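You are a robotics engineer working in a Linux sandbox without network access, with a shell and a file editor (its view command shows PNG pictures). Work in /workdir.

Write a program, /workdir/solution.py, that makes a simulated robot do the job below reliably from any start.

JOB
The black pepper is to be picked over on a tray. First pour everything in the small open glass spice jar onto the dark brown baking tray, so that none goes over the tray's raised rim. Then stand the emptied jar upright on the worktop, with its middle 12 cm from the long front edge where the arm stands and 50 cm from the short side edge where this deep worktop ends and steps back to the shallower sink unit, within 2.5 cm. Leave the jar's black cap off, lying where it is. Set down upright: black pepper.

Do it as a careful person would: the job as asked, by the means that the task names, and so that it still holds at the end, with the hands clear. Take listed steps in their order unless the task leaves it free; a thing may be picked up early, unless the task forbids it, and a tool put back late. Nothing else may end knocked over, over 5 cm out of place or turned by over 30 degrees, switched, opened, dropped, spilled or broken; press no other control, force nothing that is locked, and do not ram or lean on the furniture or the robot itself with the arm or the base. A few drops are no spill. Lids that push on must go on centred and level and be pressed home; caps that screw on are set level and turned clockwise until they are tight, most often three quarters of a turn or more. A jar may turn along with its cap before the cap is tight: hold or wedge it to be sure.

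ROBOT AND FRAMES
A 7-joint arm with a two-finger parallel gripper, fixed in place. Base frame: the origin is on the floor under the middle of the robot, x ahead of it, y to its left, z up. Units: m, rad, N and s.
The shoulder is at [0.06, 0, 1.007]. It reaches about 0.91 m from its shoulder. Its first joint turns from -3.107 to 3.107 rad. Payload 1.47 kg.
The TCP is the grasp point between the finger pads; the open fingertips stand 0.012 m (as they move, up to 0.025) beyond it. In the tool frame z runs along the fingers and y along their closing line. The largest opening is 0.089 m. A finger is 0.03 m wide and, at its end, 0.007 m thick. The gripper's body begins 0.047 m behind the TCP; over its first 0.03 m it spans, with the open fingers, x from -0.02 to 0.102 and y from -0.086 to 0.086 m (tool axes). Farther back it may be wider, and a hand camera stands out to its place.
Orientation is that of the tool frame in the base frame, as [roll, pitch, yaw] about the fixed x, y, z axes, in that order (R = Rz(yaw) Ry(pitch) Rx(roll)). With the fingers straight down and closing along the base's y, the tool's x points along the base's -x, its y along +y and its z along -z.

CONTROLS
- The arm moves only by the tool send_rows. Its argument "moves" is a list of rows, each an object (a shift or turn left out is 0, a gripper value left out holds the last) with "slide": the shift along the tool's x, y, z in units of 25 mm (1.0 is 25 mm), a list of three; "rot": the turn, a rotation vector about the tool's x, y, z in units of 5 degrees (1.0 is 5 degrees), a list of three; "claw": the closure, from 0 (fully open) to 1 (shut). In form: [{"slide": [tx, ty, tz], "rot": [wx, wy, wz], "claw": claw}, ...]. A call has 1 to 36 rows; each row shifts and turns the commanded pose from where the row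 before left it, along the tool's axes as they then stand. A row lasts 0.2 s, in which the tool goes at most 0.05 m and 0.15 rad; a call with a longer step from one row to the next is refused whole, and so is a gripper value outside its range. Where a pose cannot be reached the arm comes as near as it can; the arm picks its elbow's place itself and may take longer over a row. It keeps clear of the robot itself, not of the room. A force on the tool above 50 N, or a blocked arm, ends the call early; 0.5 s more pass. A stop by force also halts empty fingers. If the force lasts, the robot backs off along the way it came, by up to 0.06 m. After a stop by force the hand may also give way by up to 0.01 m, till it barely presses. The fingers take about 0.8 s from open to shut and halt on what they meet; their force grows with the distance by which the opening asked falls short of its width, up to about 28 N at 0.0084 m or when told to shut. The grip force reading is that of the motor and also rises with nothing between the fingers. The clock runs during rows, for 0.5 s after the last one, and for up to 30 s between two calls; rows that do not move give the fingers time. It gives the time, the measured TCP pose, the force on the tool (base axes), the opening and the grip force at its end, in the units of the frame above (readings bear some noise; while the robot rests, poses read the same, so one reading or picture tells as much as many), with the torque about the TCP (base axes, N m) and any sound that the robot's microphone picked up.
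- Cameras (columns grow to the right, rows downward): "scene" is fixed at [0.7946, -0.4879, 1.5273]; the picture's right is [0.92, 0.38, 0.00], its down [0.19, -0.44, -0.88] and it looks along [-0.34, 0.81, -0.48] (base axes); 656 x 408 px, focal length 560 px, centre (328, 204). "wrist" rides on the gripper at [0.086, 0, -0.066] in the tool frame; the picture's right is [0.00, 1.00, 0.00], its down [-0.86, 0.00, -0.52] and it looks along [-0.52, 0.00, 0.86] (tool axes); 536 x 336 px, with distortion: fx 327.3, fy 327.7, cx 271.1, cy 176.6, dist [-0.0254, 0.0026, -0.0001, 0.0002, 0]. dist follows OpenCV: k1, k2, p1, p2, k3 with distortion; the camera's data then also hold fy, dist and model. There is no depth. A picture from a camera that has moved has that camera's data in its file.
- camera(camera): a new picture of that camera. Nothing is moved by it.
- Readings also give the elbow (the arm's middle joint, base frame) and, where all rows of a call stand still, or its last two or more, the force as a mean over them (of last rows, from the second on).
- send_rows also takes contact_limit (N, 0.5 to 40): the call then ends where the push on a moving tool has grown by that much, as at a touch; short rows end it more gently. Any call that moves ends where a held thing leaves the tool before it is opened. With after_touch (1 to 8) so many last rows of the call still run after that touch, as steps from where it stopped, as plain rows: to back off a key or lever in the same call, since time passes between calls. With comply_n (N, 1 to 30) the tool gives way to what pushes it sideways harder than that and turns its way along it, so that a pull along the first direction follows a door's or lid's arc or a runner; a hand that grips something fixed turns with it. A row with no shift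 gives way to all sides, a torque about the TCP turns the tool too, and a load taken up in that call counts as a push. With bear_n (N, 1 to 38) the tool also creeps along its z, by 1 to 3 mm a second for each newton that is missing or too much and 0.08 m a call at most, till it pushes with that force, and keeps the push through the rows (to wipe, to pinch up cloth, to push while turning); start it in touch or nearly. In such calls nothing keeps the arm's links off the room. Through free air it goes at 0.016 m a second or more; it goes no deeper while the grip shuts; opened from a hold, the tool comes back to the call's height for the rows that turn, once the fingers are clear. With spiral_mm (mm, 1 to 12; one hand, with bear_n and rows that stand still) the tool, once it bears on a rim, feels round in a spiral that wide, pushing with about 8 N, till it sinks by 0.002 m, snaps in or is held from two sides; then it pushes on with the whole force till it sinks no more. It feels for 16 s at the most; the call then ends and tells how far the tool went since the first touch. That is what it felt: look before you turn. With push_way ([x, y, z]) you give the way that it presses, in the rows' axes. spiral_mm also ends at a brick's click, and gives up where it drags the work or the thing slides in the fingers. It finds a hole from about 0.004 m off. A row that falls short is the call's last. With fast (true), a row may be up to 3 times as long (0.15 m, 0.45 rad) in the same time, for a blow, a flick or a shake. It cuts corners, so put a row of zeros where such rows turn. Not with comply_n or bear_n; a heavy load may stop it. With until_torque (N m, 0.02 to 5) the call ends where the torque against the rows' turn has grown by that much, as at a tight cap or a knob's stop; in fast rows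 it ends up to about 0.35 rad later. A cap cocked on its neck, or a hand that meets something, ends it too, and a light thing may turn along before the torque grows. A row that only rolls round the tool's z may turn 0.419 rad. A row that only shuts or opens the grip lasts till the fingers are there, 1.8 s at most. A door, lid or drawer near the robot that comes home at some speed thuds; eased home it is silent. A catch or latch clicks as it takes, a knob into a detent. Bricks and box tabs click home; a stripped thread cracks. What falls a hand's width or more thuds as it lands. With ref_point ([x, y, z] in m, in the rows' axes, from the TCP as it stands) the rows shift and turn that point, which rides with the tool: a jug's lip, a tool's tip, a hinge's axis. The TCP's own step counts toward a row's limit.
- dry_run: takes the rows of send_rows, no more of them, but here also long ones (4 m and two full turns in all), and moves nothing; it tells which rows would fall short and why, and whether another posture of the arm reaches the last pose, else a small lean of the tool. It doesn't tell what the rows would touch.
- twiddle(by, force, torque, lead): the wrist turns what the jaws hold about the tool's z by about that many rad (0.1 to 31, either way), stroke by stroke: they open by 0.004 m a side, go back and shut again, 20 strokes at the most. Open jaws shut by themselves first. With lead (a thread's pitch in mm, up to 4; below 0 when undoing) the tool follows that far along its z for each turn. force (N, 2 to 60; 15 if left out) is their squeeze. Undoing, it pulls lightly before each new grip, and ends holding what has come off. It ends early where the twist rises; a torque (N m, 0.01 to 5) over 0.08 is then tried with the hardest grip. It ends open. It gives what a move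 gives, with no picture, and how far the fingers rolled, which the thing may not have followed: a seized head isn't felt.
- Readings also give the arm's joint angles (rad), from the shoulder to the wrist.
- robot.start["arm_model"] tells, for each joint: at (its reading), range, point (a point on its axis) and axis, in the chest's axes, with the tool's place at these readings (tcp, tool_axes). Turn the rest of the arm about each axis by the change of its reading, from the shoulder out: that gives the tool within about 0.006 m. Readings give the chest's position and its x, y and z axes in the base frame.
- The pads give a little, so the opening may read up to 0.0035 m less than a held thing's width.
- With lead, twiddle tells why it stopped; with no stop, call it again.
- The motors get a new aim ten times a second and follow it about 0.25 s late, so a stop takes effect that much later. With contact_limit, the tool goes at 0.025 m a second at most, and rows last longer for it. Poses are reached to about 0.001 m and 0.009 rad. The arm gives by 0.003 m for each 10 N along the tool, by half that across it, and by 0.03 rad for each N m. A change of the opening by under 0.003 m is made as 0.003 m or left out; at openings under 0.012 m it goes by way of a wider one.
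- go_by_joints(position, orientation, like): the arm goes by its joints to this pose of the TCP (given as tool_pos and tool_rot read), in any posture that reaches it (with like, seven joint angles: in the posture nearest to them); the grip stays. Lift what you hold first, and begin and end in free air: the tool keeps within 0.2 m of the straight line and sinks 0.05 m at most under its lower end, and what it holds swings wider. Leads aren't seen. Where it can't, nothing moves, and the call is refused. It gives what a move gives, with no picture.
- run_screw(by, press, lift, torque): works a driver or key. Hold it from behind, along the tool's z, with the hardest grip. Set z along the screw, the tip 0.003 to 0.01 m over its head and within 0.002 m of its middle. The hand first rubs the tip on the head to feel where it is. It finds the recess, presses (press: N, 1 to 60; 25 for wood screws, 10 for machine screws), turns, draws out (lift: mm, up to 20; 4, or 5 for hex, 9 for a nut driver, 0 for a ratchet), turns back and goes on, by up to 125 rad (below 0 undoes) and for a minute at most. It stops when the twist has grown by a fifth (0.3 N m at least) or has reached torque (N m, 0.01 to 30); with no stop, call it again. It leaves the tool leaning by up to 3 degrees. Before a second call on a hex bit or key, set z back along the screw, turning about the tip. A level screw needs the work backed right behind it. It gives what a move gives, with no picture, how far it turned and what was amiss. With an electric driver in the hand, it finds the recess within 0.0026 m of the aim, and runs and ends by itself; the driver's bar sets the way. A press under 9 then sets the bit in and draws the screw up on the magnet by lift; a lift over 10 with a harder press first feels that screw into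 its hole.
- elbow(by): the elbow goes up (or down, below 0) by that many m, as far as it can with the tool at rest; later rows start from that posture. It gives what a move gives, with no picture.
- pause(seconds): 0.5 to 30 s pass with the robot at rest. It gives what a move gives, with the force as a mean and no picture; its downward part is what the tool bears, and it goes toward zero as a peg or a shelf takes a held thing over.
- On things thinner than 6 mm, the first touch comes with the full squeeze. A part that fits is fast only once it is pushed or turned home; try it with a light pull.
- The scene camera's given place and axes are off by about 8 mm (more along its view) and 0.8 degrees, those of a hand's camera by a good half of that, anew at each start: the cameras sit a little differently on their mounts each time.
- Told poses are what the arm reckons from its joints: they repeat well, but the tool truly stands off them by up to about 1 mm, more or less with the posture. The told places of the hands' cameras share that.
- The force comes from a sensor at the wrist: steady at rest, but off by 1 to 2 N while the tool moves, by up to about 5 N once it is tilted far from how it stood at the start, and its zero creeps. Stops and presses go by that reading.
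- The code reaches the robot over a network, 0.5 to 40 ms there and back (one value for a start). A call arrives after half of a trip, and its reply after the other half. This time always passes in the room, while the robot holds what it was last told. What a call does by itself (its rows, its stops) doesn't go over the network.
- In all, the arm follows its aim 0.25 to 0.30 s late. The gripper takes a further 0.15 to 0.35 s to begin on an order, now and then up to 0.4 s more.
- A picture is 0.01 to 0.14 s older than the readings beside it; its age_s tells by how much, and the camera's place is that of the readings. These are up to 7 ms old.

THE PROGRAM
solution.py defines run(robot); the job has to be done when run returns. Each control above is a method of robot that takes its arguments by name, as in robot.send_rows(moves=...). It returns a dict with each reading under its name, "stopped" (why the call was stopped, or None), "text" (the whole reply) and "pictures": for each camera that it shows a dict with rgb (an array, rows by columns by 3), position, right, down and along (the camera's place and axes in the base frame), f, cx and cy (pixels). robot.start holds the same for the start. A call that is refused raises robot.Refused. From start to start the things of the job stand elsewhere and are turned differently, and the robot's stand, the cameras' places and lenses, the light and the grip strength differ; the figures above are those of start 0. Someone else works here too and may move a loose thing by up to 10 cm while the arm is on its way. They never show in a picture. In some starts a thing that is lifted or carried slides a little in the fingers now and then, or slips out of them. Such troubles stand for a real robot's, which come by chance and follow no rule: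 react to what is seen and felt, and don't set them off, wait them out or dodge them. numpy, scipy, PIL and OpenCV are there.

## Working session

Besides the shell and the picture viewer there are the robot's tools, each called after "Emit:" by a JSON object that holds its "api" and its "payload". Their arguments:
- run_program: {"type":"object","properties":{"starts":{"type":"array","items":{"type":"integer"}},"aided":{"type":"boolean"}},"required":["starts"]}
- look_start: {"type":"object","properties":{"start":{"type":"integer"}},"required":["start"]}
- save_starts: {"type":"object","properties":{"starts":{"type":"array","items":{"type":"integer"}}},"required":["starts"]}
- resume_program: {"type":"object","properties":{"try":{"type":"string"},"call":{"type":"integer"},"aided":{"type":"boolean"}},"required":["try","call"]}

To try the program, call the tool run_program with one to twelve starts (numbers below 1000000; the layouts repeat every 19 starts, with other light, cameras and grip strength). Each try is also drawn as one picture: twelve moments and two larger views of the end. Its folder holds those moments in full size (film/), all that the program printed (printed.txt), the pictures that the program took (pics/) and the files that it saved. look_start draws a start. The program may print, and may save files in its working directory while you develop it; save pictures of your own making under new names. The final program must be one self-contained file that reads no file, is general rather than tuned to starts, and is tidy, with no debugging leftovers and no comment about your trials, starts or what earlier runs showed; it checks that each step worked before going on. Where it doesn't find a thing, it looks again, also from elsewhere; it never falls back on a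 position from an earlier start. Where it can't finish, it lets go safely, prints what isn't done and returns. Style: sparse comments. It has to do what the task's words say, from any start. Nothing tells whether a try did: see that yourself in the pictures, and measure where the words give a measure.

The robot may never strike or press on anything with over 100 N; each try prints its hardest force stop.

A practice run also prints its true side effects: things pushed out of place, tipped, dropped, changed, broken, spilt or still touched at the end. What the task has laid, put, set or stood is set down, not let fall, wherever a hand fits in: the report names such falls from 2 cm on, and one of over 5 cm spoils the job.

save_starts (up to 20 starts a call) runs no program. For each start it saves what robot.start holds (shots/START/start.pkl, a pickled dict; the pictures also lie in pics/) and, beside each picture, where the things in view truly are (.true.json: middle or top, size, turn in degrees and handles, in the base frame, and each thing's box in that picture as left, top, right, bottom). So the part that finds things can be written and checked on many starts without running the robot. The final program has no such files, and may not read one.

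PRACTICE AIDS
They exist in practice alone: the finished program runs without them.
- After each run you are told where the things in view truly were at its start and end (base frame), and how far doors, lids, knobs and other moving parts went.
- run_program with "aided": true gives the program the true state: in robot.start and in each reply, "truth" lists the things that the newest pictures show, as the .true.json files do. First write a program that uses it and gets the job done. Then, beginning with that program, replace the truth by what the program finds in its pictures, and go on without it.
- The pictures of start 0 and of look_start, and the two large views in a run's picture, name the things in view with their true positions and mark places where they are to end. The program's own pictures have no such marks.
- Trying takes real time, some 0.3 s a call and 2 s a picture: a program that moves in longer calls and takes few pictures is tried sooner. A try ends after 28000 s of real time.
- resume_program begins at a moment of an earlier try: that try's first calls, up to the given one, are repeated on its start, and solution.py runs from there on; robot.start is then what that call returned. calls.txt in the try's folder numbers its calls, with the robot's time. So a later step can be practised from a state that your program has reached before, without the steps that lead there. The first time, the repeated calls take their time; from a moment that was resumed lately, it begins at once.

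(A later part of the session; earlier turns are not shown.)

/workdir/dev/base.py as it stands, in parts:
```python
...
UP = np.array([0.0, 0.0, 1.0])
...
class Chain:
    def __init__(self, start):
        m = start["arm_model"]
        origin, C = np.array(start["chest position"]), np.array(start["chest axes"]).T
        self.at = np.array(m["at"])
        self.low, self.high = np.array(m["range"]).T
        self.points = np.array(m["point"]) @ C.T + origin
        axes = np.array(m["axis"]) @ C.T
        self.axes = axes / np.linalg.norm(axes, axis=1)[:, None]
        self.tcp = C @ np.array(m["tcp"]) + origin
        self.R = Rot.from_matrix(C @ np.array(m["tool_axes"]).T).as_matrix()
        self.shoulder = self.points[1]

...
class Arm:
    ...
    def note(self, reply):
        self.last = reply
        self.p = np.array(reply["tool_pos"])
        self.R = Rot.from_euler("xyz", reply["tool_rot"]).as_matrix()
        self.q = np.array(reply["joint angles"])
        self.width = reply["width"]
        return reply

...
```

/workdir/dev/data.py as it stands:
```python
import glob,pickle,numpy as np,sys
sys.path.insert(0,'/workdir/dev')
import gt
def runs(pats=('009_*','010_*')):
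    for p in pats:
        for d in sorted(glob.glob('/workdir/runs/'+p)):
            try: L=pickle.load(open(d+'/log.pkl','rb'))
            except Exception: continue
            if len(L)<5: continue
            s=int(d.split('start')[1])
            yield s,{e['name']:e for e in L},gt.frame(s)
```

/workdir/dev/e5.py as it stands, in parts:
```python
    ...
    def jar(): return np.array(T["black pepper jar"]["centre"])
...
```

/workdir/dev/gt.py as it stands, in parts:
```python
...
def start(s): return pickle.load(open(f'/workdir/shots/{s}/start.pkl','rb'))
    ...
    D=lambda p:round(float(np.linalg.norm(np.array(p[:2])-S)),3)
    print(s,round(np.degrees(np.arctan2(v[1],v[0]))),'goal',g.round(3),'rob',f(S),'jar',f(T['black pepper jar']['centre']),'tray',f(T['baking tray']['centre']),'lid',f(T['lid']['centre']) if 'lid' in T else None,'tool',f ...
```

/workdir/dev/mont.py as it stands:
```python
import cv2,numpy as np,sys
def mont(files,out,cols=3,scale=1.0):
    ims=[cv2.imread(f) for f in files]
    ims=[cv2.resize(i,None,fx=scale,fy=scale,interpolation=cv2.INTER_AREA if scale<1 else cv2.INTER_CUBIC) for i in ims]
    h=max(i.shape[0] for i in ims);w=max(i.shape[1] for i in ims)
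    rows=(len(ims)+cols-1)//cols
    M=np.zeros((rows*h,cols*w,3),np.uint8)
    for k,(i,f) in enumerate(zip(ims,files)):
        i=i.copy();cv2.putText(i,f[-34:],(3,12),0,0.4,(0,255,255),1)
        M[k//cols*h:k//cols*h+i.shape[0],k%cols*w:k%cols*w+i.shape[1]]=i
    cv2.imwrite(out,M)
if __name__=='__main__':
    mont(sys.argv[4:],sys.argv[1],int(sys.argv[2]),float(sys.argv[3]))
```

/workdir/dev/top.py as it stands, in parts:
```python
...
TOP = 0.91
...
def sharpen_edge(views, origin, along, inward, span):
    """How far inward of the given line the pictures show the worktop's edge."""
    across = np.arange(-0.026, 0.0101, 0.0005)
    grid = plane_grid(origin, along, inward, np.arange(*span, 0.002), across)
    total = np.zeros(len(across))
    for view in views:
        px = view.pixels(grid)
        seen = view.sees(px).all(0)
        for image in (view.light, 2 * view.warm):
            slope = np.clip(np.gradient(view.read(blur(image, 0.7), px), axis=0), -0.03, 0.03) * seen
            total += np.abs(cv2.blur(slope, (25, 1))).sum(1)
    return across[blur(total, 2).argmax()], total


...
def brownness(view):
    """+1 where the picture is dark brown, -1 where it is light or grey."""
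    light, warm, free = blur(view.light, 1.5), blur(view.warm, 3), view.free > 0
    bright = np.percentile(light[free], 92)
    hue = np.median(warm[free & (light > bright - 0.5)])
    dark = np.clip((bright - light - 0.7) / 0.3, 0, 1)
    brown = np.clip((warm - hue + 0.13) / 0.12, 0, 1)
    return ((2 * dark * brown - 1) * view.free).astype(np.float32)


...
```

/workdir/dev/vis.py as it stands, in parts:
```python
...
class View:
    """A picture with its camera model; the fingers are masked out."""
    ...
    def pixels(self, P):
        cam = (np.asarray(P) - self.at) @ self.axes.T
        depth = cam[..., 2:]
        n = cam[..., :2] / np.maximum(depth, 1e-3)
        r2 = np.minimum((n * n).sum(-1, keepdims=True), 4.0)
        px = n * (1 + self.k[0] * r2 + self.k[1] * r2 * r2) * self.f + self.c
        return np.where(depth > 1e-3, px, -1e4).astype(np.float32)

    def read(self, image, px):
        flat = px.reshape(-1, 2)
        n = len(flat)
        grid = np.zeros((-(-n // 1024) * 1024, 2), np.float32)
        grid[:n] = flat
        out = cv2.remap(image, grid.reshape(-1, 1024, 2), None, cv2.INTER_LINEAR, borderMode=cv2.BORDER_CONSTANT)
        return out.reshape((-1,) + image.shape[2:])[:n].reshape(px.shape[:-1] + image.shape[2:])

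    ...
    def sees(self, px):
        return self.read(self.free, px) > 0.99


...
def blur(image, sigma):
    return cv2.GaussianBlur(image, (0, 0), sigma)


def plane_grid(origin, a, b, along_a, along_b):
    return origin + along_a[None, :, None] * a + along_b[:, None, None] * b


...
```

View /workdir/dev/a.png

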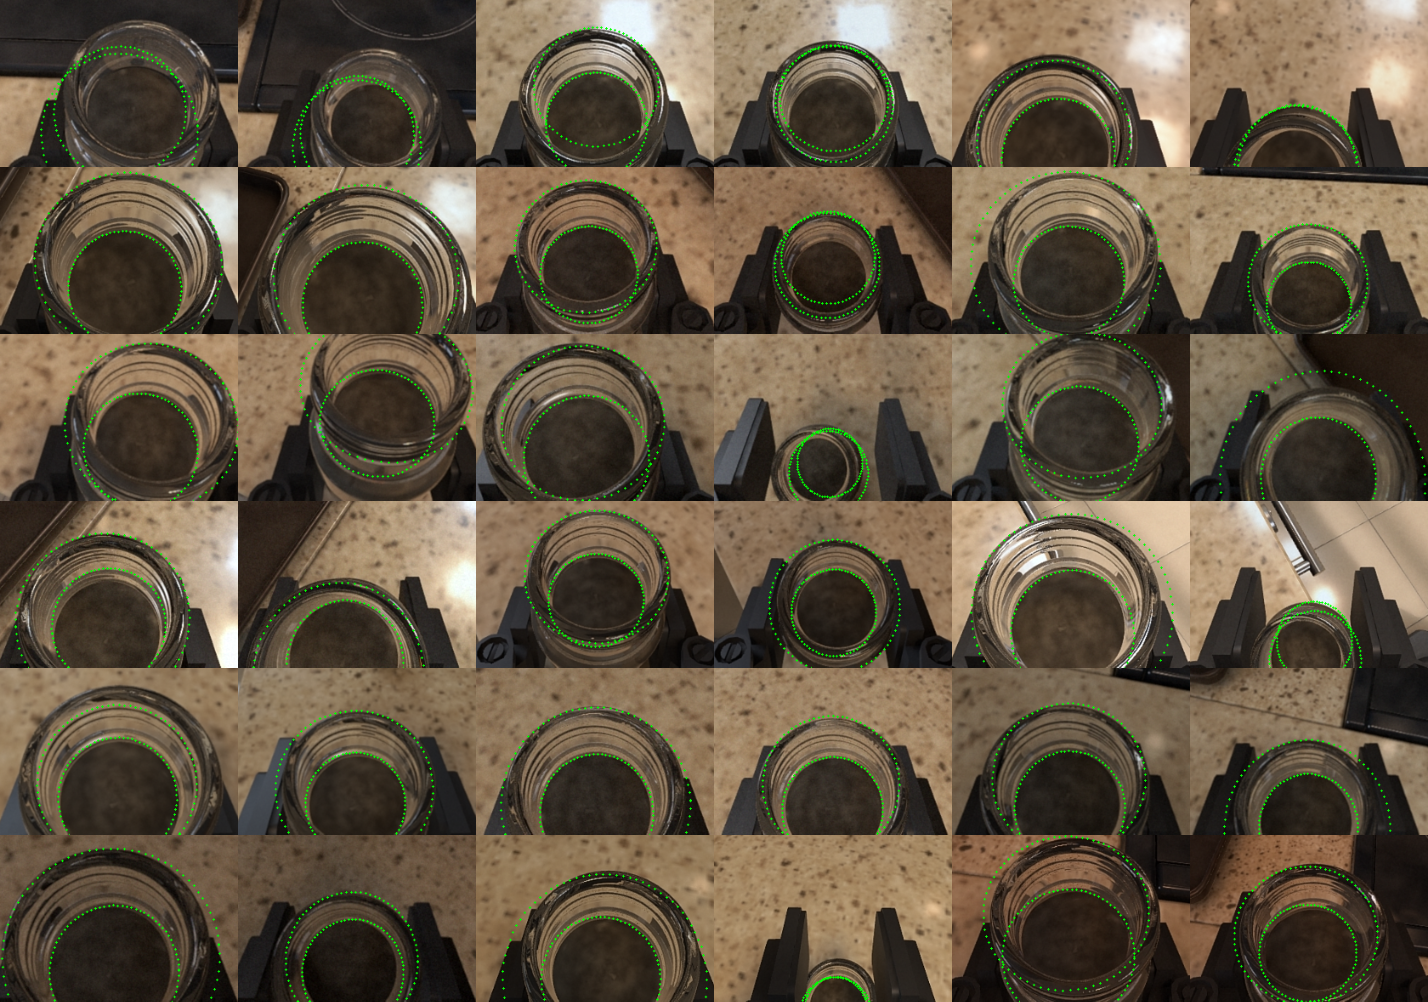

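```bash
cd /workdir && grep -n "HAND\|att(\|def att\|pose(" -A1 dev/e4.py | head -50; grep -rh "dry_run" runs/*/calls.txt | head -3; grep -rhi "reach" runs/*/printed.txt | head -5; cat runs/010_start56/printed.txt | head; tail -5 runs/010_start53/calls.txt | cut -c1-300; cat runs/009_start40/printed.txt | tail -8
cat > dev/t10.py <<'EOF'
import sys,time;sys.path.insert(0,'/workdir/dev')
from top import *
import data,lg,pickle
for s,L,(c,u,v) in data.runs():
    if 'mid2' not in L: continue
    tr=np.array(L['mid']['truth']['baking tray']['centre']);r=[]
    for n in('mid','mid2'):
        w=View(L[n]['pic'],L[n]['width']);p=L[n]['p']
        t=np.linspace(0,6.28,16)[:,None];ring=np.cos(t)*X+np.sin(t)*Y
        cv2.fillConvexPoly(w.free,cv2.convexHull(w.pixels(np.vstack([p+0.055*UP+0.022*ring,p+0.03*ring])).astype(np.int32)),0)
        span=np.arange(-0.06,0.06,0.001)
        px=w.pixels(plane_grid(np.r_[tr[:2],TOP+0.006],X,Y,span,span));seen=w.sees(px)
        f=np.abs(w.read(blur(w.light,1.5)-blur(w.light,4),px))[seen]
        r.append((seen.mean(),np.percentile(f,95),f.std()))
    print(s,np.round(r,3).ravel(),round(r[1][1]/r[0][1],1))
EOF
python3 dev/t10.py
```

```text
2:HAND = np.array([(x, y, z) for x, ys, zs in [(0.112, 0.017, (-0.05, -0.09)), (-0.06, 0.022, (-0.07, -0.12)), (0.012, 0.078, (-0.03, -0.075)), (-0.012, 0.078, (-0.03, -0.075)),
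3-                 (0.015, 0.035, (0.025,)), (-0.015, 0.035, (0.025,)), (0.045, 0.045, (-0.15, -0.25)), (-0.045, 0.045, (-0.15, -0.25))] for y in (-ys, ys) for z in zs])
--
69:            def att(roll):
70-                A = hand_axes(a, np.interp(roll, [0, 1.2, 2.6, 3.14], [dip, np.radians(6), np.radians(6), np.radians(-5)]))
--
72:            m = att(np.radians(135)) @ axis; m[2] = 0
73-            xy = aim - 0.05 * m - 0.025 * m / np.linalg.norm(m)
74:            def pose(roll):
75:                A = att(roll)
76:                return np.r_[xy[:2], max(1.017, 0.91 + 0.02 - (HAND @ A[2]).min())], A
77:            steps("carry", arm.line(*pose(0), step=0.015), 6)
78:            steps("roll", [pose(r) for r in np.radians(np.arange(5, 96, 5))], 10)
79:            steps("pour", [pose(r) for r in np.radians(np.arange(97, 180.1, 2))], 14)
80:            steps("back", [pose(r) for r in np.radians(np.arange(174, -1, -6))], 15)
81-            G = c + 0.5 * u + 0.12 * v; G[2] = 1.017
4 2.9 s dry_run
{'stopped': None, 'text': 'every row is in reach', 'every row is in reach': '', 'truth': [{'name': 'black pepper jar', 'centre': [0.655, 0.091, 0.96], 'size': [0.043, 0.043, 0.1], 'yaw': -33.0, 'tilt': 0, 'foot_top_z': [0.91, 1.01]}, {'name': 'baking tray', 'centre': [0.655, 0.417, 0.922], 'size': [0.25, 0.33, 0.024], 'yaw': -45.0, 'tilt': 0, 'foot_top_z': [0.91, 0.934]}], 'pictures': {}}
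lift 37.0 stopped in row 7: the held thing left the tool; the commanded pose is now the measured one [0.545 0.043 1.036] [-0.384 -0.14   0.068  2.325  1.347  1.162 -2.089] [-0.5, 0.0, -0.6] 0.026 jar [0.545, 0.044, 0.96] 0 tray [0.709, 0.414, 0.922]
48 71.3 s send_rows
49 73.5 s send_rows
50 73.5 s camera
51 74.8 s send_rows
52 74.9 s camera
    return self.note(self.robot.go_by_joints(position=list(map(float, p)), orientation=Rot.from_matrix(R).as_euler("xyz").tolist(), like=list(map(float, like))))
                     ~~~~~~~~~~~~~~~~~~~~~~~^^^^^^^^^^^^^^^^^^^^^^^^^^^^^^^^^^^^^^^^^^^^^^^^^^^^^^^^^^^^^^^^^^^^^^^^^^^^^^^^^^^^^^^^^^^^^^^^^^^^^^^^^^^^^^^^^^^^
           ~~~~~~~~~~~~^^
Refused: it found no way there; nothing moved
39 [0.332 0.029 0.009 0.346 0.126 0.043] 4.3
41 [0.366 0.028 0.009 0.38  0.076 0.031] 2.7
42 [0.771 0.023 0.007 0.786 0.118 0.04 ] 5.2
43 [0.545 0.025 0.008 0.564 0.152 0.052] 6.0
44 [0.548 0.039 0.012 0.535 0.14  0.044] 3.6
45 [0.274 0.031 0.009 0.244 0.043 0.023] 1.4
46 [0.329 0.206 0.072 0.322 0.217 0.074] 1.1Traceback (most recent call last):
  File "/workdir/dev/t10.py", line 14, in <module>
    r.append((seen.mean(),np.percentile(f,95),f.std()))
                          ~~~~~~~~~~~~~^^^^^^
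    return _quantile_unchecked(
        a, q, axis, out, overwrite_input, method, keepdims, weights)
    return _ureduce(a,
                    func=_quantile_ureduce_func,
    ...<5 lines>...
                    overwrite_input=overwrite_input,
                    method=method)
    r = func(a, **kwargs)
    result = _quantile(arr,
                       quantiles=q,
    ...<2 lines>...
                       out=out,
                       weights=wgt)
    slices_having_nans = np.isnan(arr[-1, ...])
                                  ~~~^^^^^^^^^
IndexError: index -1 is out of bounds for axis 0 with size 0
```

```bash
cd /workdir && cat > solution.py <<'EOF'
"""Pour the pepper jar out on the baking tray, then stand it at the measured spot on the worktop."""
from itertools import combinations

import cv2
import numpy as np
from scipy.spatial.transform import Rotation

X, Y, UP = np.eye(3)

TOP = 0.91
FROM_FRONT, FROM_SIDE = 0.12, 0.50
TRAY_SIZE, TRAY_RIM, TRAY_FLOOR = np.array([0.25, 0.33]), 0.024, 0.005
JAR_RADIUS, JAR_HEIGHT, NECK_RADIUS, FILL_HEIGHT = 0.0208, 0.099, 0.0158, 0.07
BODY_WIDTHS = (0.039, 0.046)

GRIP_HEIGHT = 0.049
GRIP_DIP = np.radians(27)
LIFT = 0.062  # clears the tray's rim even if the jar slides down to its shoulder
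JAR_FOUND = 0.42

CAMERA_AT = np.array([0.086, 0.0, -0.066])
CAMERA_AXES = Rotation.from_matrix([[0, 1, 0], [-0.856, 0, -0.517], [-0.517, 0, 0.856]]).as_matrix()
MAST_AZIMUTH = np.radians(100)  # farther left, a raised wrist meets the robot's own mast
HAND_CORNERS = np.array([(x, y, z) for x, half, zs in [
    (0.112, 0.017, (-0.05, -0.09)), (-0.06, 0.022, (-0.07, -0.12)),
    (0.012, 0.078, (-0.03, -0.075)), (-0.012, 0.078, (-0.03, -0.075)),
    (0.015, 0.035, (0.025,)), (-0.015, 0.035, (0.025,)),
    (0.045, 0.045, (-0.15, -0.25)), (-0.045, 0.045, (-0.15, -0.25))] for y in (-half, half) for z in zs])


class Stuck(Exception):
    """The job cannot go on."""


class Blocked(Exception):
    """A move was stopped or fell short."""


class Slipped(Exception):
    """The jar is no longer held by its body."""


# Geometry

def turn(axis, angle):
    return Rotation.from_rotvec(np.asarray(axis) * angle).as_matrix()


def rotvec(R):
    return Rotation.from_matrix(R).as_rotvec()


def unit(a):
    return a / np.linalg.norm(a)


def heading(angle):
    return np.array([np.cos(angle), np.sin(angle), 0.0])


def at_height(p, z):
    return np.array([p[0], p[1], z])


def apart(a, b):
    return np.hypot(a[0] - b[0], a[1] - b[1])


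def hand_axes(azimuth, dip):
    """Tool axes with the fingers toward azimuth, dip below level, and the camera on top."""
    z = np.cos(dip) * heading(azimuth) - np.sin(dip) * UP
    x = np.sin(dip) * heading(azimuth) + np.cos(dip) * UP
    return np.column_stack([x, np.cross(z, x), z])


def plane_grid(origin, a, b, along_a, along_b):
    return origin + along_a[None, :, None] * a + along_b[:, None, None] * b


# Arm

class Chain:
    def __init__(self, start):
        model = start["arm_model"]
        origin, chest = np.array(start["chest position"]), np.array(start["chest axes"]).T
        self.at = np.array(model["at"])
        self.low, self.high = np.array(model["range"]).T
        self.points = np.array(model["point"]) @ chest.T + origin
        self.axes = np.array([unit(chest @ axis) for axis in model["axis"]])
        self.tcp = chest @ np.array(model["tcp"]) + origin
        self.R = Rotation.from_matrix(chest @ np.array(model["tool_axes"]).T).as_matrix()

    def forward(self, q):
        R, t = np.eye(3), np.zeros(3)
        points, axes = np.zeros((7, 3)), np.zeros((7, 3))
        for i in range(7):
            points[i], axes[i] = R @ self.points[i] + t, R @ self.axes[i]
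            R = R @ turn(self.axes[i], q[i] - self.at[i])
            t = points[i] - R @ self.points[i]
        return R @ self.tcp + t, R @ self.R, points, axes

    def solve(self, p, R, q):
        """Joint angles near q that come closest to the pose."""
        q = np.array(q, float)
        for _ in range(60):
            P, A, points, axes = self.forward(q)
            error = np.r_[p - P, 0.3 * rotvec(R @ A.T)]
            if np.linalg.norm(error) < 5e-4:
                break
            J = np.vstack([np.cross(axes, P - points).T, 0.3 * axes.T])
            dq = J.T @ np.linalg.solve(J @ J.T + 1e-4 * np.eye(6), error)
            q = np.clip(q + dq * min(1.0, 0.4 / np.abs(dq).max()), self.low + 0.03, self.high - 0.03)
        return q


class Arm:
    def __init__(self, robot):
        self.robot = robot
        self.chain = Chain(robot.start)
        self.shoulder = at_height(self.chain.points[1], TOP)
        self.holding = False
        self.note(robot.start)

    def note(self, reply):
        self.p = np.array(reply["tool_pos"])
        self.R = Rotation.from_euler("xyz", reply["tool_rot"]).as_matrix()
        self.q = np.array(reply["joint angles"])
        self.width = reply["width"]
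        stopped = reply.get("stopped")
        if self.holding and (self.width < BODY_WIDTHS[0] or "left the tool" in (stopped or "")):
            raise Slipped(stopped)
        return stopped

    def azimuth(self, p):
        return np.arctan2(p[1] - self.shoulder[1], p[0] - self.shoulder[0])

    def rows(self, poses):
        p, R, rows = self.p, self.R, []
        for P, A in poses:
            rows.append({"slide": (R.T @ (P - p) / 0.025).tolist(), "rot": (np.degrees(rotvec(R.T @ A)) / 5).tolist()})
            p, R = P, A
        return rows

    def line(self, p, R, step, swing=0.1):
        spin = rotvec(R @ self.R.T)
        n = int(max(np.linalg.norm(p - self.p) / step, np.linalg.norm(spin) / swing)) + 1
        return [(self.p + (p - self.p) * k / n, turn(spin, k / n) @ self.R) for k in range(1, n + 1)]

    def follow(self, poses, **options):
        for i in range(0, len(poses), 36):
            part = poses[i:i + 36]
            stopped = self.note(self.robot.send_rows(moves=self.rows(part), **options))
            p, R = part[-1]
            if stopped or np.linalg.norm(p - self.p) > 0.008 or np.linalg.norm(rotvec(R @ self.R.T)) > 0.06:
                raise Blocked(stopped or "the arm fell short")

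    def move(self, p, R=None, step=0.03, **options):
        self.follow(self.line(p, self.R if R is None else R, step), **options)

    def touch_down(self, z):
        """Sink toward height z until something bears the load; tell whether it did."""
        rows = self.rows(self.line(at_height(self.p, z), self.R, 0.004))
        return bool(self.note(self.robot.send_rows(moves=rows[:36], contact_limit=3)))

    def go(self, p, R, posture):
        """Reach the pose in about this posture, in several legs if it can't be done in one."""
        goal = self.chain.solve(p, R, posture)
        for legs in (1, 2, 4):
            try:
                for left in range(legs, 0, -1):
                    q = self.q + (goal - self.q) / left
                    P, A = self.p + (p - self.p) / left, self.chain.forward(q)[1] if left > 1 else R
                    stopped = self.note(self.robot.go_by_joints(
                        position=P.tolist(), orientation=Rotation.from_matrix(A).as_euler("xyz").tolist(),
                        like=self.chain.solve(P, A, q).tolist()))
                    if stopped:
                        raise Blocked(stopped)
                return
            except self.robot.Refused:
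                continue
        self.move(p, R)

    def shut(self):
        self.note(self.robot.send_rows(moves=[{"claw": 1.0}]))
        self.holding = BODY_WIDTHS[0] < self.width < BODY_WIDTHS[1]

    def open(self):
        self.holding = False
        self.note(self.robot.send_rows(moves=[{"claw": 0.0}]))

    def wait(self, seconds):
        self.note(self.robot.pause(seconds=seconds))


# Pictures

def blur(image, sigma):
    return cv2.GaussianBlur(image, (0, 0), sigma)


class View:
    """A wrist picture with its camera model; the fingers and a held jar are masked out."""

    def __init__(self, picture, arm, mount):
        self.rgb = np.asarray(picture["rgb"], np.float32)
        self.at = np.array(picture["position"], float)
        self.axes = np.array([picture["right"], picture["down"], picture["along"]], float)
        self.f = np.array([picture["f"], picture.get("fy", picture["f"])])
        self.centre = np.array([picture["cx"], picture["cy"]])
        self.k1, self.k2 = picture.get("dist", (0.0, 0.0))[:2]
        self.light = np.log(self.rgb.mean(2) + 6)
        self.speckle = np.clip(blur(self.light, 0.8) - blur(self.light, 2.5), -0.12, 0.12)
        self.free = np.ones(self.light.shape, np.float32)
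        self.correct(mount)
        tip = 0.029 - 0.15 * arm.width
        for side in (-1, 1):
            self.hide([arm.p + arm.R @ (x, side * (arm.width / 2 + y), z) for x in (-0.018, 0.018)
                       for y, z in ((-0.004, tip), (0.012, tip), (-0.004, -0.03), (0.03, -0.03))])
        if arm.holding:
            self.hide([arm.p + z * UP + 0.025 * heading(a) for z in (-0.05, 0.058) for a in np.arange(0, 6.2, 0.5)])

    def correct(self, mount):
        self.at = self.at + mount[:3] @ self.axes
        self.axes = self.axes @ turn(mount[3:] @ self.axes, 1).T

    def hide(self, points):
        corners = self.pixels(points)
        cv2.fillConvexPoly(self.free, cv2.convexHull(corners[corners[:, 0] > -1e4].astype(np.int32)), 0)

    def pixels(self, points):
        local = (np.asarray(points) - self.at) @ self.axes.T
        depth = local[..., 2:]
        n = local[..., :2] / np.maximum(depth, 1e-3)
        r2 = np.minimum((n * n).sum(-1, keepdims=True), 4.0)
        px = n * (1 + self.k1 * r2 + self.k2 * r2 * r2) * self.f + self.centre
        return np.where(depth > 1e-3, px, -1e4).astype(np.float32)

    def drift(self, point):
        """How a point found on a level plane moves with a shift and a turn of the camera."""
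        ray = point - self.at
        flatten = (np.eye(3) - np.outer(ray, UP) / ray[2])[:2]
        return flatten @ np.vstack([self.axes, np.cross(self.axes, ray)]).T

    def sees(self, px):
        return read(self.free, px) > 0.99


def read(image, px):
    n = px.size // 2
    padded = np.zeros((n // 1024 + 1, 1024, 2), np.float32)
    padded.reshape(-1, 2)[:n] = px.reshape(-1, 2)
    values = cv2.remap(image, padded, None, cv2.INTER_LINEAR, borderMode=cv2.BORDER_CONSTANT)
    return values.reshape((-1,) + image.shape[2:])[:n].reshape(px.shape[:-1] + image.shape[2:])


def patch_shift(patch, surround):
    """Where the patch lies in its surround, in cells from the middle, or None."""
    match = cv2.matchTemplate(surround, patch, cv2.TM_CCOEFF_NORMED)
    y, x = np.unravel_index(match.argmax(), match.shape)
    if match[y, x] < 0.5 or min(x, y) == 0 or max(x, y) == len(match) - 1:
        return None
    before, after = match[[y, y - 1], [x - 1, x]], match[[y, y + 1], [x + 1, x]]
    bend = 2 * match[y, x] - before - after
    if bend.min() < 0.04:
        return None
    return np.array([x, y]) - len(match) // 2 + (after - before) / (2 * bend)


def mount_error(views, middle):
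    """The camera's shift and turn on its mount that make the worktop's speckles coincide in all views."""
    step, half, wide = 0.0015, 24, 36
    span = np.arange(-0.6, 0.6, step)
    grid = plane_grid(middle, X, Y, span, span)
    textures, whole = [], []
    for view in views:
        px = view.pixels(grid)
        textures.append(read(view.speckle, px))
        whole.append(cv2.erode(view.sees(px).astype(np.uint8), np.ones((2 * wide, 2 * wide))))
    drifts, shifts = [], []
    cells = range(wide, len(span) - wide, 2 * half)
    for r in cells:
        for c in cells:
            for i, j in combinations([k for k in range(len(views)) if whole[k][r, c]], 2):
                shift = patch_shift(textures[i][r - half:r + half, c - half:c + half],
                                    textures[j][r - wide:r + wide, c - wide:c + wide])
                if shift is not None:
                    drifts.append(views[i].drift(grid[r, c]) - views[j].drift(grid[r, c]))
                    shifts.append(step * shift)
    error = np.zeros(6)
    if len(shifts) > 20:
        A, b = np.vstack(drifts), np.concatenate(shifts)
        prior, weight = np.diag([1.0] * 3 + [0.25] * 3), np.ones(len(b))
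        for _ in range(8):
            error = np.linalg.solve((A.T * weight) @ A + prior, (A.T * weight) @ b)
            weight = 1 / (1 + ((A @ error - b) / 0.0015) ** 2)
    return error


# Worktop

def stone_points(pair):
    """Rows of x, y and how surely (0 to 1) both views show the same speckled stone there, at worktop height."""
    along = pair[0].axes[2]
    span = np.arange(-0.45, 0.45, 0.002)
    grid = plane_grid(pair[0].at + along * (TOP - pair[0].at[2]) / along[2], X, Y, span, span)
    seen, gradients = True, []
    for view in pair:
        px = view.pixels(grid)
        seen = seen & view.sees(px) & (read(blur(view.rgb.min(2), 2), px) < 235)
        gradients.append(np.gradient(read(view.speckle, px)))
    (ay, ax), (by, bx) = gradients
    xx, yy, xy, energy = [blur(seen * product, 3) for product in (
        ax * bx, ay * by, (ax * by + ay * bx) / 2, (ax * ax + ay * ay + bx * bx + by * by) / 4)]
    weakest = (xx + yy) / 2 - np.hypot((xx - yy) / 2, xy)
    return np.column_stack([grid[seen][:, :2], np.clip(weakest / (energy + 4e-6), 0, 1)[seen]])[::3]


def stone_border(points, angles, low, high):
    """The line with stone just beyond it and none before it, as its normal's angle and its offset, or None."""
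    band = 50
    offsets = np.arange(low - 0.001 * band, high + 0.001 * band, 0.001)
    evidence, stone = np.clip(points[:, 2] - 0.25, -0.2, 0.2), points[:, 2] > 0.45
    line, best = None, 100
    for angle in angles:
        index = np.searchsorted(offsets, points[:, :2] @ heading(angle)[:2])
        gain, stray = [np.cumsum(np.bincount(index, w, len(offsets) + 1))[:-1] for w in (evidence, stone)]
        beyond, before = gain[2 * band:] - gain[band:-band], gain[:-2 * band] - gain[band:-band]
        score = np.where(np.minimum(beyond, before) > 10, beyond + before - 0.2 * stray[:-2 * band], 0)
        if score.max() > best:
            line, best = (angle, offsets[band + score.argmax()]), score.max()
    return line


def edge_offset(views, origin, along, inward, start, end):
    """How far inward of the given line the pictures show the worktop's edge."""
    across = np.arange(-0.026, 0.0101, 0.0005)
    grid = plane_grid(origin, along, inward, np.arange(start, end, 0.002), across)
    total = 1e-3 * -np.abs(across + 0.008)
    for view in views:
        if (view.at - origin) @ inward > -0.02:
            px = view.pixels(grid)
            for image in (view.light, 2 * warmth(view)):
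                slope = np.clip(np.gradient(read(blur(image, 0.7), px), axis=0), -0.03, 0.03)
                total += np.abs(cv2.blur(slope * view.sees(px).all(0), (25, 1))).sum(1)
    return across[blur(total, 2).argmax()]


# Tray

def warmth(view):
    return np.log((blur(view.rgb[..., 0], 1) + 1) / (blur(view.rgb[..., 2], 1) + 1))


def brownness(view):
    """1 where the picture is dark brown, -1 where it is light or grey."""
    light, warm, free = blur(view.light, 1.5), blur(warmth(view), 3), view.free > 0
    bright = np.percentile(light[free], 92)
    hue = np.median(warm[free & (light > bright - 0.5)])
    dark = np.clip((bright - light - 0.6) / 0.3, 0, 1)
    brown = np.clip((warm - hue + 0.13) / 0.12, 0, 1)
    return ((2 * dark * brown - 1) * view.free).astype(np.float32)


class Tray:
    """The tray's outline fitted to a view, within reach of middle and turned by one of yaws."""

    def __init__(self, view, middle, reach, yaws):
        step, brown, best = 0.003, brownness(view), -np.inf
        span = np.arange(-reach - 0.17, reach + 0.17, step)
        size = tuple(2 * (TRAY_SIZE / step / 2).astype(int) + 1)
        distance = np.hypot(*np.meshgrid(span, span))
        for yaw in yaws:
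            grid = plane_grid(at_height(middle, TOP + TRAY_RIM), heading(yaw), heading(yaw + np.pi / 2), span, span)
            plan = read(brown, view.pixels(grid))
            cover = cv2.blur(plan, size)
            score = np.where(distance < reach, cover - 0.1 * distance * (reach < 0.2), -np.inf)
            at = np.unravel_index(score.argmax(), score.shape)
            if score[at] > best:
                best, self.centre, self.yaw = score[at], at_height(grid[at], TOP), yaw
                self.seen = cv2.blur(np.abs(plan), size)[at]
                self.fit = cover[at] / max(self.seen, 1e-3)

    def refit(self, view):
        return Tray(view, self.centre, 0.15, self.yaw + np.radians(np.arange(-24, 25, 3)))

    def margin(self, p):
        """How far p lies inside the rim."""
        local = turn(UP, -self.yaw) @ (p - self.centre)
        return (TRAY_SIZE / 2 - np.abs(local[:2])).min()


def graininess(view, spot):
    span = np.arange(-0.04, 0.04, 0.001)
    px = view.pixels(plane_grid(at_height(spot, TOP + TRAY_FLOOR), X, Y, span, span))
    detail = np.abs(read(blur(view.light, 1.3) - blur(view.light, 3.5), px))
    return np.percentile(detail * view.sees(px), 95)


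# Jar

def edge_directions(view, sigma):
    """Edge directions as doubled-angle vectors, of about unit length along clean edges."""
    gy, gx = np.gradient(blur(view.light, 0.7))
    norm = gx * gx + gy * gy + 0.015 ** 2
    return blur(np.dstack([gy * gy - gx * gx, -2 * gx * gy]) / norm[..., None], sigma) * view.free[..., None]


def jar_outline(eye, feet, axis):
    """Points, tangents and weights along the rim, the fill's far edge, the foot and the sides, seen from eye."""
    out = eye - feet
    out -= (out * axis).sum(-1, keepdims=True) * axis
    distance = np.linalg.norm(out, axis=-1, keepdims=True) + 1e-6
    near = (out / distance)[:, None]
    side = np.cross(axis, near)
    graze = np.arccos(np.minimum(JAR_RADIUS / distance, 1))
    aslant, full = np.minimum(distance / 0.12, 1), np.ones_like(distance)
    arc, heights = np.linspace(-1, 1, 12), np.linspace(0.008, 0.064, 12)[:, None]
    parts = [(NECK_RADIUS, full * np.arange(32) * np.pi / 16, JAR_HEIGHT, full),
             (JAR_RADIUS, np.pi + (np.pi - graze) * arc, FILL_HEIGHT, full),
             (JAR_RADIUS, graze * arc, 0.003, aslant),
             (JAR_RADIUS, graze + 0 * arc, heights, aslant),
             (JAR_RADIUS, -graze + 0 * arc, heights, aslant)]
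    points, tangents, weights = [], [], []
    for radius, angle, height, weight in parts:
        c, s = np.cos(angle)[..., None], np.sin(angle)[..., None]
        points.append(feet[:, None] + radius * (c * near + s * side) + height * axis)
        tangents.append(c * side - s * near if np.isscalar(height) else axis + 0 * c)
        weights.append(weight + 0 * angle)
    return np.hstack(points), np.hstack(tangents), np.hstack(weights)


def outline_match(view, edges, points, tangents, weights):
    """How well the picture's edges run along an outline, and how much of the outline is in view."""
    px = view.pixels(points)
    tx, ty = np.moveaxis(view.pixels(points + 0.001 * tangents) - px, -1, 0)
    ex, ey = np.moveaxis(read(edges, px), -1, 0)
    agreement = (ex * (tx * tx - ty * ty) + ey * 2 * tx * ty) / (tx * tx + ty * ty + 1e-9)
    weights = weights / weights.sum(-1, keepdims=True)
    return (agreement * weights).sum(-1), (view.sees(px) * weights).sum(-1)


def fit_jar(views, middle, reach):
    """The likeliest foot of the standing jar within reach of middle, and its score."""
    for step in (0.003, 0.0007):
        span = np.arange(-reach, reach, step)
        feet = plane_grid(middle, X, Y, span, span).reshape(-1, 3)
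        fills = [view.pixels(feet + 0.06 * UP) for view in views]
        dark = [read((blur(view.light, 2) < np.percentile(view.light, 92) - 0.3) * view.free, px) > 0.5
                for view, px in zip(views, fills)]
        total, seen = np.zeros(len(feet)), np.zeros(len(feet))
        for view, px in zip(views, fills):
            edges = edge_directions(view, max(1.0, 0.42 * step * view.f[0] / (view.at[2] - TOP)))
            candidates = np.flatnonzero(np.any(dark, axis=0) & view.sees(px))
            for i in range(0, len(candidates), 3000):
                part = candidates[i:i + 3000]
                score, share = outline_match(view, edges, *jar_outline(view.at, feet[part], UP))
                total[part] += score
                seen[part] += share
        scores = total / np.maximum(seen, 0.8 * min(len(views), 3))
        middle, reach = feet[scores.argmax()], 0.005
    return middle, scores.max()


# The job

class Job:
    def __init__(self, robot):
        self.robot, self.arm = robot, Arm(robot)
        self.mount = np.zeros(6)
        self.jar = None
        self.tipped_out = self.poured = self.placed = False

    def snap(self):
        reply = self.robot.camera(camera="wrist")
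        return View(reply["pictures"]["wrist"], self.arm, self.mount)

    def look(self, target, back=0.0, height=0.48):
        """A view of a spot on the worktop, from above it or from a little nearer the arm."""
        arm = self.arm
        azimuth = min((arm.azimuth(target) + 2) % (2 * np.pi) - 2, MAST_AZIMUTH)
        radius = np.clip((target - arm.shoulder) @ heading(azimuth) - back, 0.32, 0.6)
        eye = arm.shoulder + radius * heading(azimuth) + height * UP
        along, right = unit(target - eye), heading(azimuth - np.pi / 2)
        right = unit(right - (right @ along) * along)
        R = np.column_stack([right, np.cross(along, right), along]) @ CAMERA_AXES
        try:
            arm.go(eye - R @ CAMERA_AT, R, [azimuth, -0.3, 0, 1.3, 0, 1.3, 0])
        except Blocked:
            pass
        return self.snap()

    def look_twice(self, target):
        first, arm = self.look(target), self.arm
        try:
            arm.move(arm.p + 0.05 * arm.R[:, 1] + 0.035 * heading(arm.azimuth(arm.p)))
        except Blocked:
            pass
        return [first, self.snap()]

    def station(self, along, inward):
        return self.front + along * self.along + inward * self.inward

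    def set_front(self, angle, offset):
        self.inward, self.along = heading(angle), heading(angle - np.pi / 2)
        self.front = self.arm.shoulder + (offset - self.arm.shoulder @ self.inward) * self.inward

    def survey(self):
        arm = self.arm
        for azimuth in arm.azimuth(arm.p) + np.array([0, -0.7, 0.7, -1.4, 1.4]):
            pairs = [self.look_twice(arm.shoulder + 0.38 * heading(azimuth))]
            front = stone_border(stone_points(pairs[0]), azimuth + np.radians(np.arange(-80, 81)), 0.1, 0.6)
            if front:
                break
        else:
            raise Stuck("the worktop's front edge wasn't found")
        self.set_front(*front)
        pairs += [self.look_twice(self.station(along, 0.1)) for along in (0.33, 0.0, -0.4)]
        views = sum(pairs, []) + [self.look(self.station(0.07, 0.42), back=0.22)]
        self.mount = mount_error(views, self.station(0, 0.2))
        for view in views:
            view.correct(self.mount)
        self.find_goal(pairs, front)
        self.find_tray(views[-1])
        self.jar, score = fit_jar(views, self.station(0, 0.2), 0.6)
        print("DBG survey", self.mount.round(4), "goal", self.goal.round(4), "tray", self.tray.centre.round(3), round(self.tray.fit, 2), round(self.tray.seen, 2), "jar", self.jar.round(3), round(score, 2))
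        if score < JAR_FOUND:
            self.search_jar([])

    def find_goal(self, pairs, front):
        points = np.vstack([stone_points(pair) for pair in pairs])
        angles = front[0] + np.radians(np.arange(-8, 8.1, 0.2))
        front = stone_border(points, angles, front[1] - 0.08, front[1] + 0.08)
        if not front:
            raise Stuck("the worktop's front edge wasn't found")
        self.set_front(*front)
        for farther in (-0.6, -0.25, -0.8, None):
            depth = (points[:, :2] - self.front[:2]) @ self.inward[:2]
            side = stone_border(points[(depth > 0.02) & (depth < 0.22)], [front[0] - np.pi / 2], -1.2, 0.2)
            if side:
                break
            if farther is None:
                raise Stuck("the worktop's side edge wasn't found")
            pairs.append(self.look_twice(self.station(farther, 0.12)))
            points = np.vstack([points, stone_points(pairs[-1])])
        corner, views = self.station(side[1] - self.front @ self.along, 0), sum(pairs, [])
        from_side = FROM_SIDE + edge_offset(views, corner, self.inward, self.along, 0.02, 0.22)
        from_front = FROM_FRONT + edge_offset(views, corner, self.along, self.inward, 0.25, 0.75)
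        self.goal = corner + from_side * self.along + from_front * self.inward
        self.side = 1 if self.arm.azimuth(self.goal) > 0 else -1

    def find_tray(self, view):
        elsewhere = [self.station(along, inward) for along, inward in ((-0.25, 0.4), (0.35, 0.4), (0, 0.2), (0, 0.55))]
        for _ in range(7):
            tray = Tray(view, self.station(0, 0.35), 0.55, np.radians(np.arange(0, 180, 4)))
            if tray.fit > 0.85 and tray.seen > 0.8:
                self.tray = tray.refit(view)
                return
            if tray.fit > 0.85 and tray.seen > 0.15 and apart(tray.centre, view.at + 0.5 * view.axes[2]) > 0.05:
                view = self.look(tray.centre, back=0.22)
            elif elsewhere:
                view = self.look(elsewhere.pop(0), back=0.22)
        raise Stuck("the tray wasn't found")

    def floor(self, p):
        return at_height(p, TOP + TRAY_FLOOR * (self.tray.margin(p) > 0))

    def search_jar(self, likely):
        spots = likely + [self.station(along, inward) for along, inward in
                          ((0, 0.12), (0.33, 0.12), (0.1, 0.42), (-0.3, 0.12))]
        for spot in spots:
            views = [self.look(at_height(spot, TOP), back=back, height=0.4) for back in (0.04, 0.16)]
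            foot, score = fit_jar(views, at_height(spot, TOP), 0.3)
            print("DBG search", foot.round(3), round(score, 2))
            if score > JAR_FOUND:
                self.jar = self.floor(foot)
                return
        raise Stuck("the jar wasn't found standing")

    def sight_jar(self, reach):
        """Update the jar's place from a new picture; tell how far it changed, or None if it isn't seen."""
        foot, score = fit_jar([self.snap()], self.floor(self.jar), reach)
        print("DBG sight", foot.round(4), round(score, 2))
        if score < (0.3 if self.tray.margin(foot) > 0 and apart(foot, self.jar) < 0.03 else JAR_FOUND):
            return None
        change, self.jar = apart(foot, self.jar), self.floor(foot)
        return change

    def hand_azimuth(self, p):
        """The fingers point across the line from the shoulder, the more so the nearer p is."""
        radius = apart(p, self.arm.shoulder)
        slant = np.interp(radius, [0.3, 0.4, 0.5, 0.6, 0.8], [80, 65, 52, 45, 35])
        return self.arm.azimuth(p) + self.side * np.radians(slant)

    def grip_pose(self, foot, back=0.0, rise=0.0):
        R = hand_axes(self.hand_azimuth(foot), GRIP_DIP)
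        return foot + (GRIP_HEIGHT + rise) * UP - back * R[:, 2], R

    def back_off(self):
        self.arm.move(self.arm.p - 0.10 * self.arm.R[:, 2] + 0.02 * UP, step=0.015)

    def rise(self):
        self.arm.move(at_height(self.arm.p, max(self.arm.p[2], TOP + 0.23)))

    def pick_up(self):
        arm, side = self.arm, self.side
        for _ in range(6):
            self.rise()
            p, R = self.grip_pose(self.jar, 0.16, 0.11)
            arm.go(p, R, [arm.azimuth(p) - 0.4 * side, 0, 0, 2.2, 1.4 * side, 1.2, -2.2 * side])
            change = self.sight_jar(0.15)
            if change is None:
                self.search_jar([self.jar])
            elif change < 0.03 and self.close_in():
                return
        raise Stuck("the jar couldn't be gripped")

    def close_in(self):
        arm = self.arm
        arm.move(*self.grip_pose(self.jar, 0.10, 0.02))
        change = self.sight_jar(0.13)
        if change is None or change > 0.015:
            return False
        arm.move(*self.grip_pose(self.jar, 0.05), step=0.015)
        change = self.sight_jar(0.02)
        if change is not None and change < 0.01:
            arm.move(*self.grip_pose(self.jar), step=0.01, contact_limit=8)
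            arm.shut()
            if arm.holding:
                return True
            arm.open()
        self.back_off()
        return False

    def pour_path(self):
        """The spot the pepper will fall on, and the poses that roll the jar over above it."""
        radial = heading(self.arm.azimuth(self.tray.centre))
        aim = self.tray.centre - max(0, apart(self.tray.centre, self.arm.shoulder) - 0.76) * radial
        azimuth = self.hand_azimuth(aim)

        def attitude(roll):
            R = hand_axes(azimuth, np.interp(roll, [0, 70, 150, 180], [GRIP_DIP, 0.1, 0.1, -0.09]))
            return turn(R[:, 2], self.side * np.radians(roll)) @ R

        mouth = at_height(attitude(135) @ attitude(0).T @ UP, 0)
        tcp = aim - (JAR_HEIGHT - GRIP_HEIGHT) * mouth - 0.025 * unit(mouth)

        def pose(roll):
            R = attitude(roll)
            return at_height(tcp, TOP + max(GRIP_HEIGHT + LIFT, TRAY_RIM + 0.008 - (HAND_CORNERS @ R[2]).min())), R

        over = [pose(roll) for roll in np.r_[0:95:5, 96:181:2]]
        return aim, over, [pose(roll) for roll in range(175, -1, -5)]

    def tray_moved(self, view):
        tray = self.tray.refit(view)
        print("DBG tray", tray.centre.round(3), round(tray.fit, 2), round(tray.seen, 2))
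        moved = apart(tray.centre, self.tray.centre) > 0.02
        if moved:
            self.tray = tray
        return moved or tray.fit < 0.8

    def pour(self):
        arm = self.arm
        arm.move(at_height(arm.p, TOP + GRIP_HEIGHT + LIFT), step=0.01)
        for _ in range(5):
            aim, over, back = self.pour_path()
            p, R = over[0]
            lookout = at_height(aim - 0.21 * unit(at_height(R[:, 2], 0)), p[2])
            arm.move(lookout, R, step=0.015)
            before = self.snap()
            if self.tray_moved(before):
                continue
            arm.move(p, R, step=0.015)
            if not self.tray_moved(self.snap()):
                break
        else:
            raise Stuck("the tray's place is uncertain")
        arm.follow(over[1:])
        arm.wait(1.5)
        self.tipped_out = True
        arm.follow(back)
        arm.move(lookout, R, step=0.015)
        after = self.snap()
        print("DBG grain", graininess(before, aim), graininess(after, aim))
        self.poured = graininess(after, aim) > 1.5 * graininess(before, aim)

    def set_down(self, spot, lift):
        arm = self.arm
        p, R = self.grip_pose(spot, rise=lift)
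        arm.move(at_height(arm.p, p[2]), step=0.01)
        arm.move(p, R, step=0.015)
        self.jar = spot
        self.release()

    def release(self):
        """Lower the jar until it stands, which two touches at one height confirm, and let go."""
        arm = self.arm
        for _ in range(4):
            height = arm.p[2]
            if not arm.touch_down(TOP + 0.03) or height - arm.p[2] < 0.003:
                break
        print("DBG down", arm.p.round(4), arm.width)
        arm.open()
        self.back_off()

    def step(self):
        self.pick_up()
        lift = LIFT if apart(self.jar, self.goal) > 0.04 else 0.02
        if not self.tipped_out:
            self.pour()
            if not self.poured:
                self.pour()
            lift = LIFT
        self.set_down(self.goal, lift)
        self.placed = self.sight_jar(0.06) is not None and apart(self.jar, self.goal) < 0.01

    def recover(self):
        arm = self.arm
        if arm.width < 0.08:
            self.jar = self.floor(arm.p)
            arm.open()
            arm.wait(1.0)
        self.back_off()

    def run(self):
        self.survey()
        for _ in range(6):
            try:
                self.step()
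            except Slipped as e:
                print("DBG slipped", e, self.arm.p.round(3), self.arm.width)
                self.recover()
            if self.placed:
                return
        raise Stuck("the jar didn't come to stand at its spot")


def run(robot):
    job = Job(robot)
    try:
        job.run()
    except (Stuck, Blocked) as trouble:
        print(f"Not done: {trouble}")
        if job.arm.holding:
            job.release()
    job.rise()
EOF
```

```text
(no output)
```

Emit:
{"api": "run_program", "payload": {"starts": [58,59]}}

```text
start 58: the program ran to its end; ended at 82 s after 46 calls; force stops 0; side effects: none; picture: runs/011_start58/film.png
truly, at the start (base frame, m): black pepper jar middle [0.482, 0.49, 0.96], turned -155.0 degrees; baking tray middle [0.191, 0.726, 0.922], turned -88.0 degrees; front ledge top [0.8, 0.39, 0.91], turned 0.0 degrees
truly, at the end (base frame, m): black pepper jar middle [0.107, 0.373, 0.96], turned -100.0 degrees; baking tray middle [0.191, 0.726, 0.922], turned -88.0 degrees; lid middle [-0.13, 0.4, 0.919], turned 0.0 degrees; top pan unit pan drawer middle [0.039, 0.491, 0.784], slid to 0.0 (shut 0.0, open 0.475)
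truly, parts that move: top pan unit pan drawer slides from 0 (shut) to 475 (open) mm: 0 at the start, 0 to 0 on the way, 0 at the end; middle pan unit pan drawer slides from 0 (shut) to 475 (open) mm: 0 at the start, 0 to 0 on the way, 0 at the end
DBG survey [ 0.0029 -0.0038  0.0075  0.006   0.003  -0.0002] goal [0.1082 0.3712 0.91  ] tray [0.186 0.725 0.91 ] 0.95 0.98 jar [0.483 0.492 0.91 ] 0.5
DBG sight [0.4809 0.4895 0.91  ] 0.58
DBG sight [0.4798 0.4921 0.91  ] 0.59
DBG sight [0.48   0.4886 0.91  ] 0.52
DBG tray [0.19  0.714 0.91 ] 0.89 0.76
DBG tray [0.185 0.708 0.91 ] 1.0 0.02
DBG grain 0.049585294 0.2037264
DBG down [0.108  0.372  0.9604] 0.042
DBG sight [0.1051 0.3741 0.91  ] 0.6

start 59: the program ran to its end; ended at 89 s after 46 calls; force stops 0; side effects: none; picture: runs/011_start59/film.png
truly, at the start (base frame, m): black pepper jar middle [0.361, 0.233, 0.96], turned -171.0 degrees; baking tray middle [0.739, 0.376, 0.922], turned -42.0 degrees; front ledge top [0.948, -0.254, 0.91], turned -45.0 degrees
truly, at the end (base frame, m): black pepper jar middle [0.448, 0.218, 0.96], turned 164.0 degrees; baking tray middle [0.739, 0.376, 0.922], turned -42.0 degrees; lid middle [0.297, 0.41, 0.919], turned -45.0 degrees
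truly, parts that move: top pan unit pan drawer slides from 0 (shut) to 475 (open) mm: 0 at the start, 0 to 0 on the way, 0 at the end
DBG survey [-0.0012 -0.0014  0.0061  0.0012  0.0053 -0.0035] goal [0.4477 0.2179 0.91  ] tray [0.739 0.375 0.91 ] 1.0 0.92 jar [0.363 0.23  0.91 ] 0.51
DBG sight [0.3643 0.2332 0.91  ] 0.62
DBG sight [0.3646 0.2351 0.91  ] 0.65
DBG sight [0.3634 0.2337 0.91  ] 0.65
DBG tray [0.74  0.372 0.91 ] 1.0 0.62
DBG tray [0.736 0.377 0.91 ] 0.81 0.09
DBG grain 0.03462335 0.21673943
DBG down [0.4477 0.2191 0.9614] 0.0413
DBG sight [0.452  0.2185 0.91  ] 0.65
```

View /workdir/runs/011_start58/film.png

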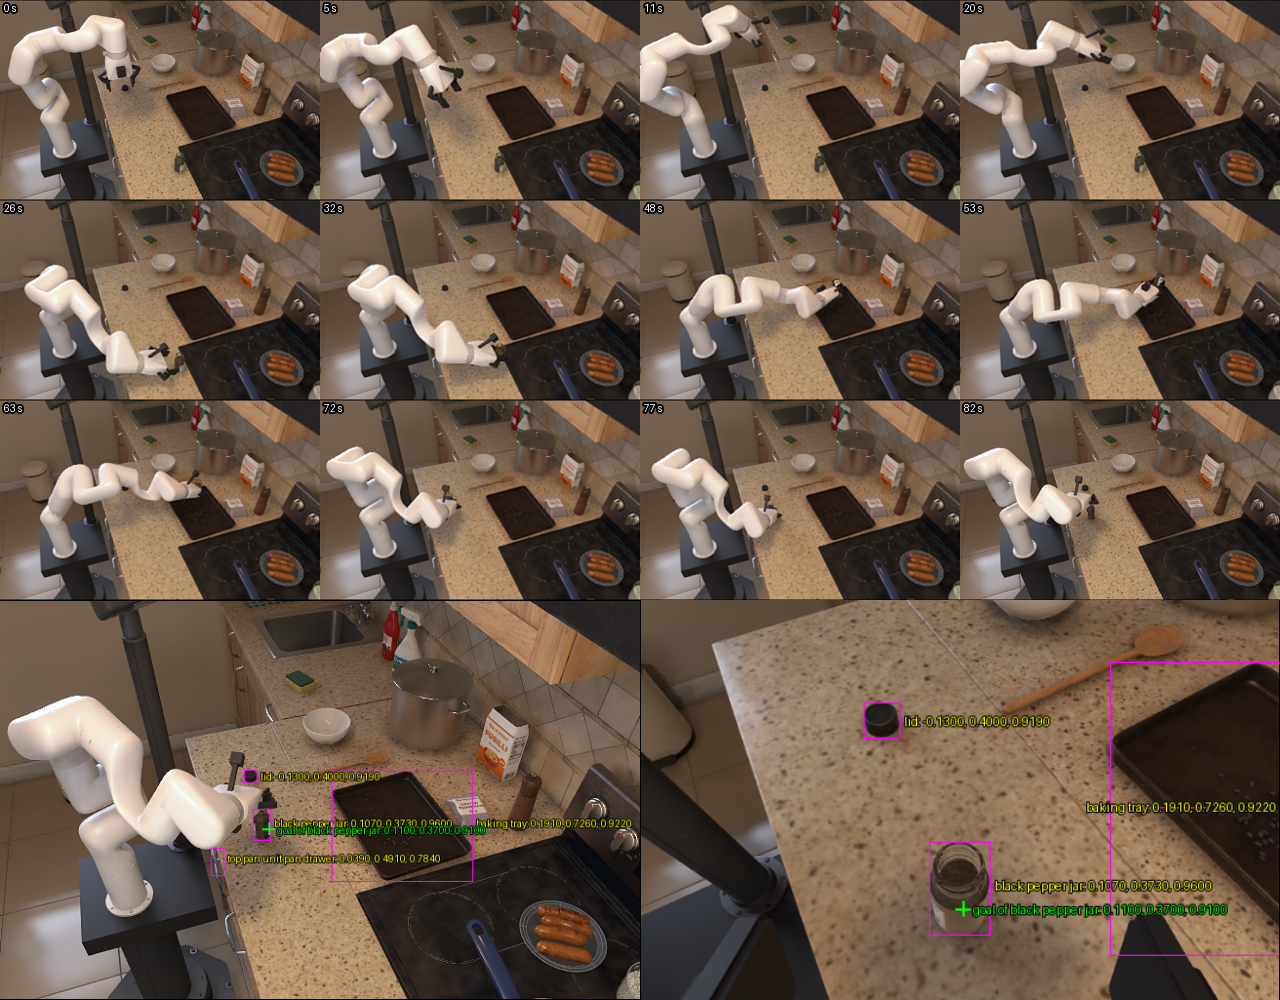

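```bash
cd /workdir && ls runs/011_start58 runs/011_start58/pics | head -60; cat runs/011_start58/pics/$(ls runs/011_start58/pics | grep json | tail -1); python3 dev/mont.py dev/a.png 5 0.62 runs/011_start58/pics/*wrist.png
```

```text
runs/011_start58:
calls.txt
film
film.png
pics
printed.txt
solution.py

runs/011_start58/pics:
000_scene.json
000_scene.png
000_wrist.json
000_wrist.png
002_wrist.json
002_wrist.png
004_wrist.json
004_wrist.png
007_wrist.json
007_wrist.png
009_wrist.json
009_wrist.png
011_wrist.json
011_wrist.png
013_wrist.json
013_wrist.png
016_wrist.json
016_wrist.png
018_wrist.json
018_wrist.png
020_wrist.json
020_wrist.png
024_wrist.json
024_wrist.png
026_wrist.json
026_wrist.png
029_wrist.json
029_wrist.png
035_wrist.json
035_wrist.png
038_wrist.json
038_wrist.png
047_wrist.json
047_wrist.png
056_wrist.json
056_wrist.png
{"position": [0.2025, 0.3194, 1.1325], "right": [0.4835, 0.8753, 0.0002], "down": [0.745, -0.4114, -0.525], "along": [-0.4595, 0.254, -0.8511], "f": 327.3, "cx": 271.1, "cy": 176.6, "fy": 327.7, "dist": [-0.0254, 0.0026, -0.0001, 0.0002, 0], "model": "radial", "age_s": 0.046}
```

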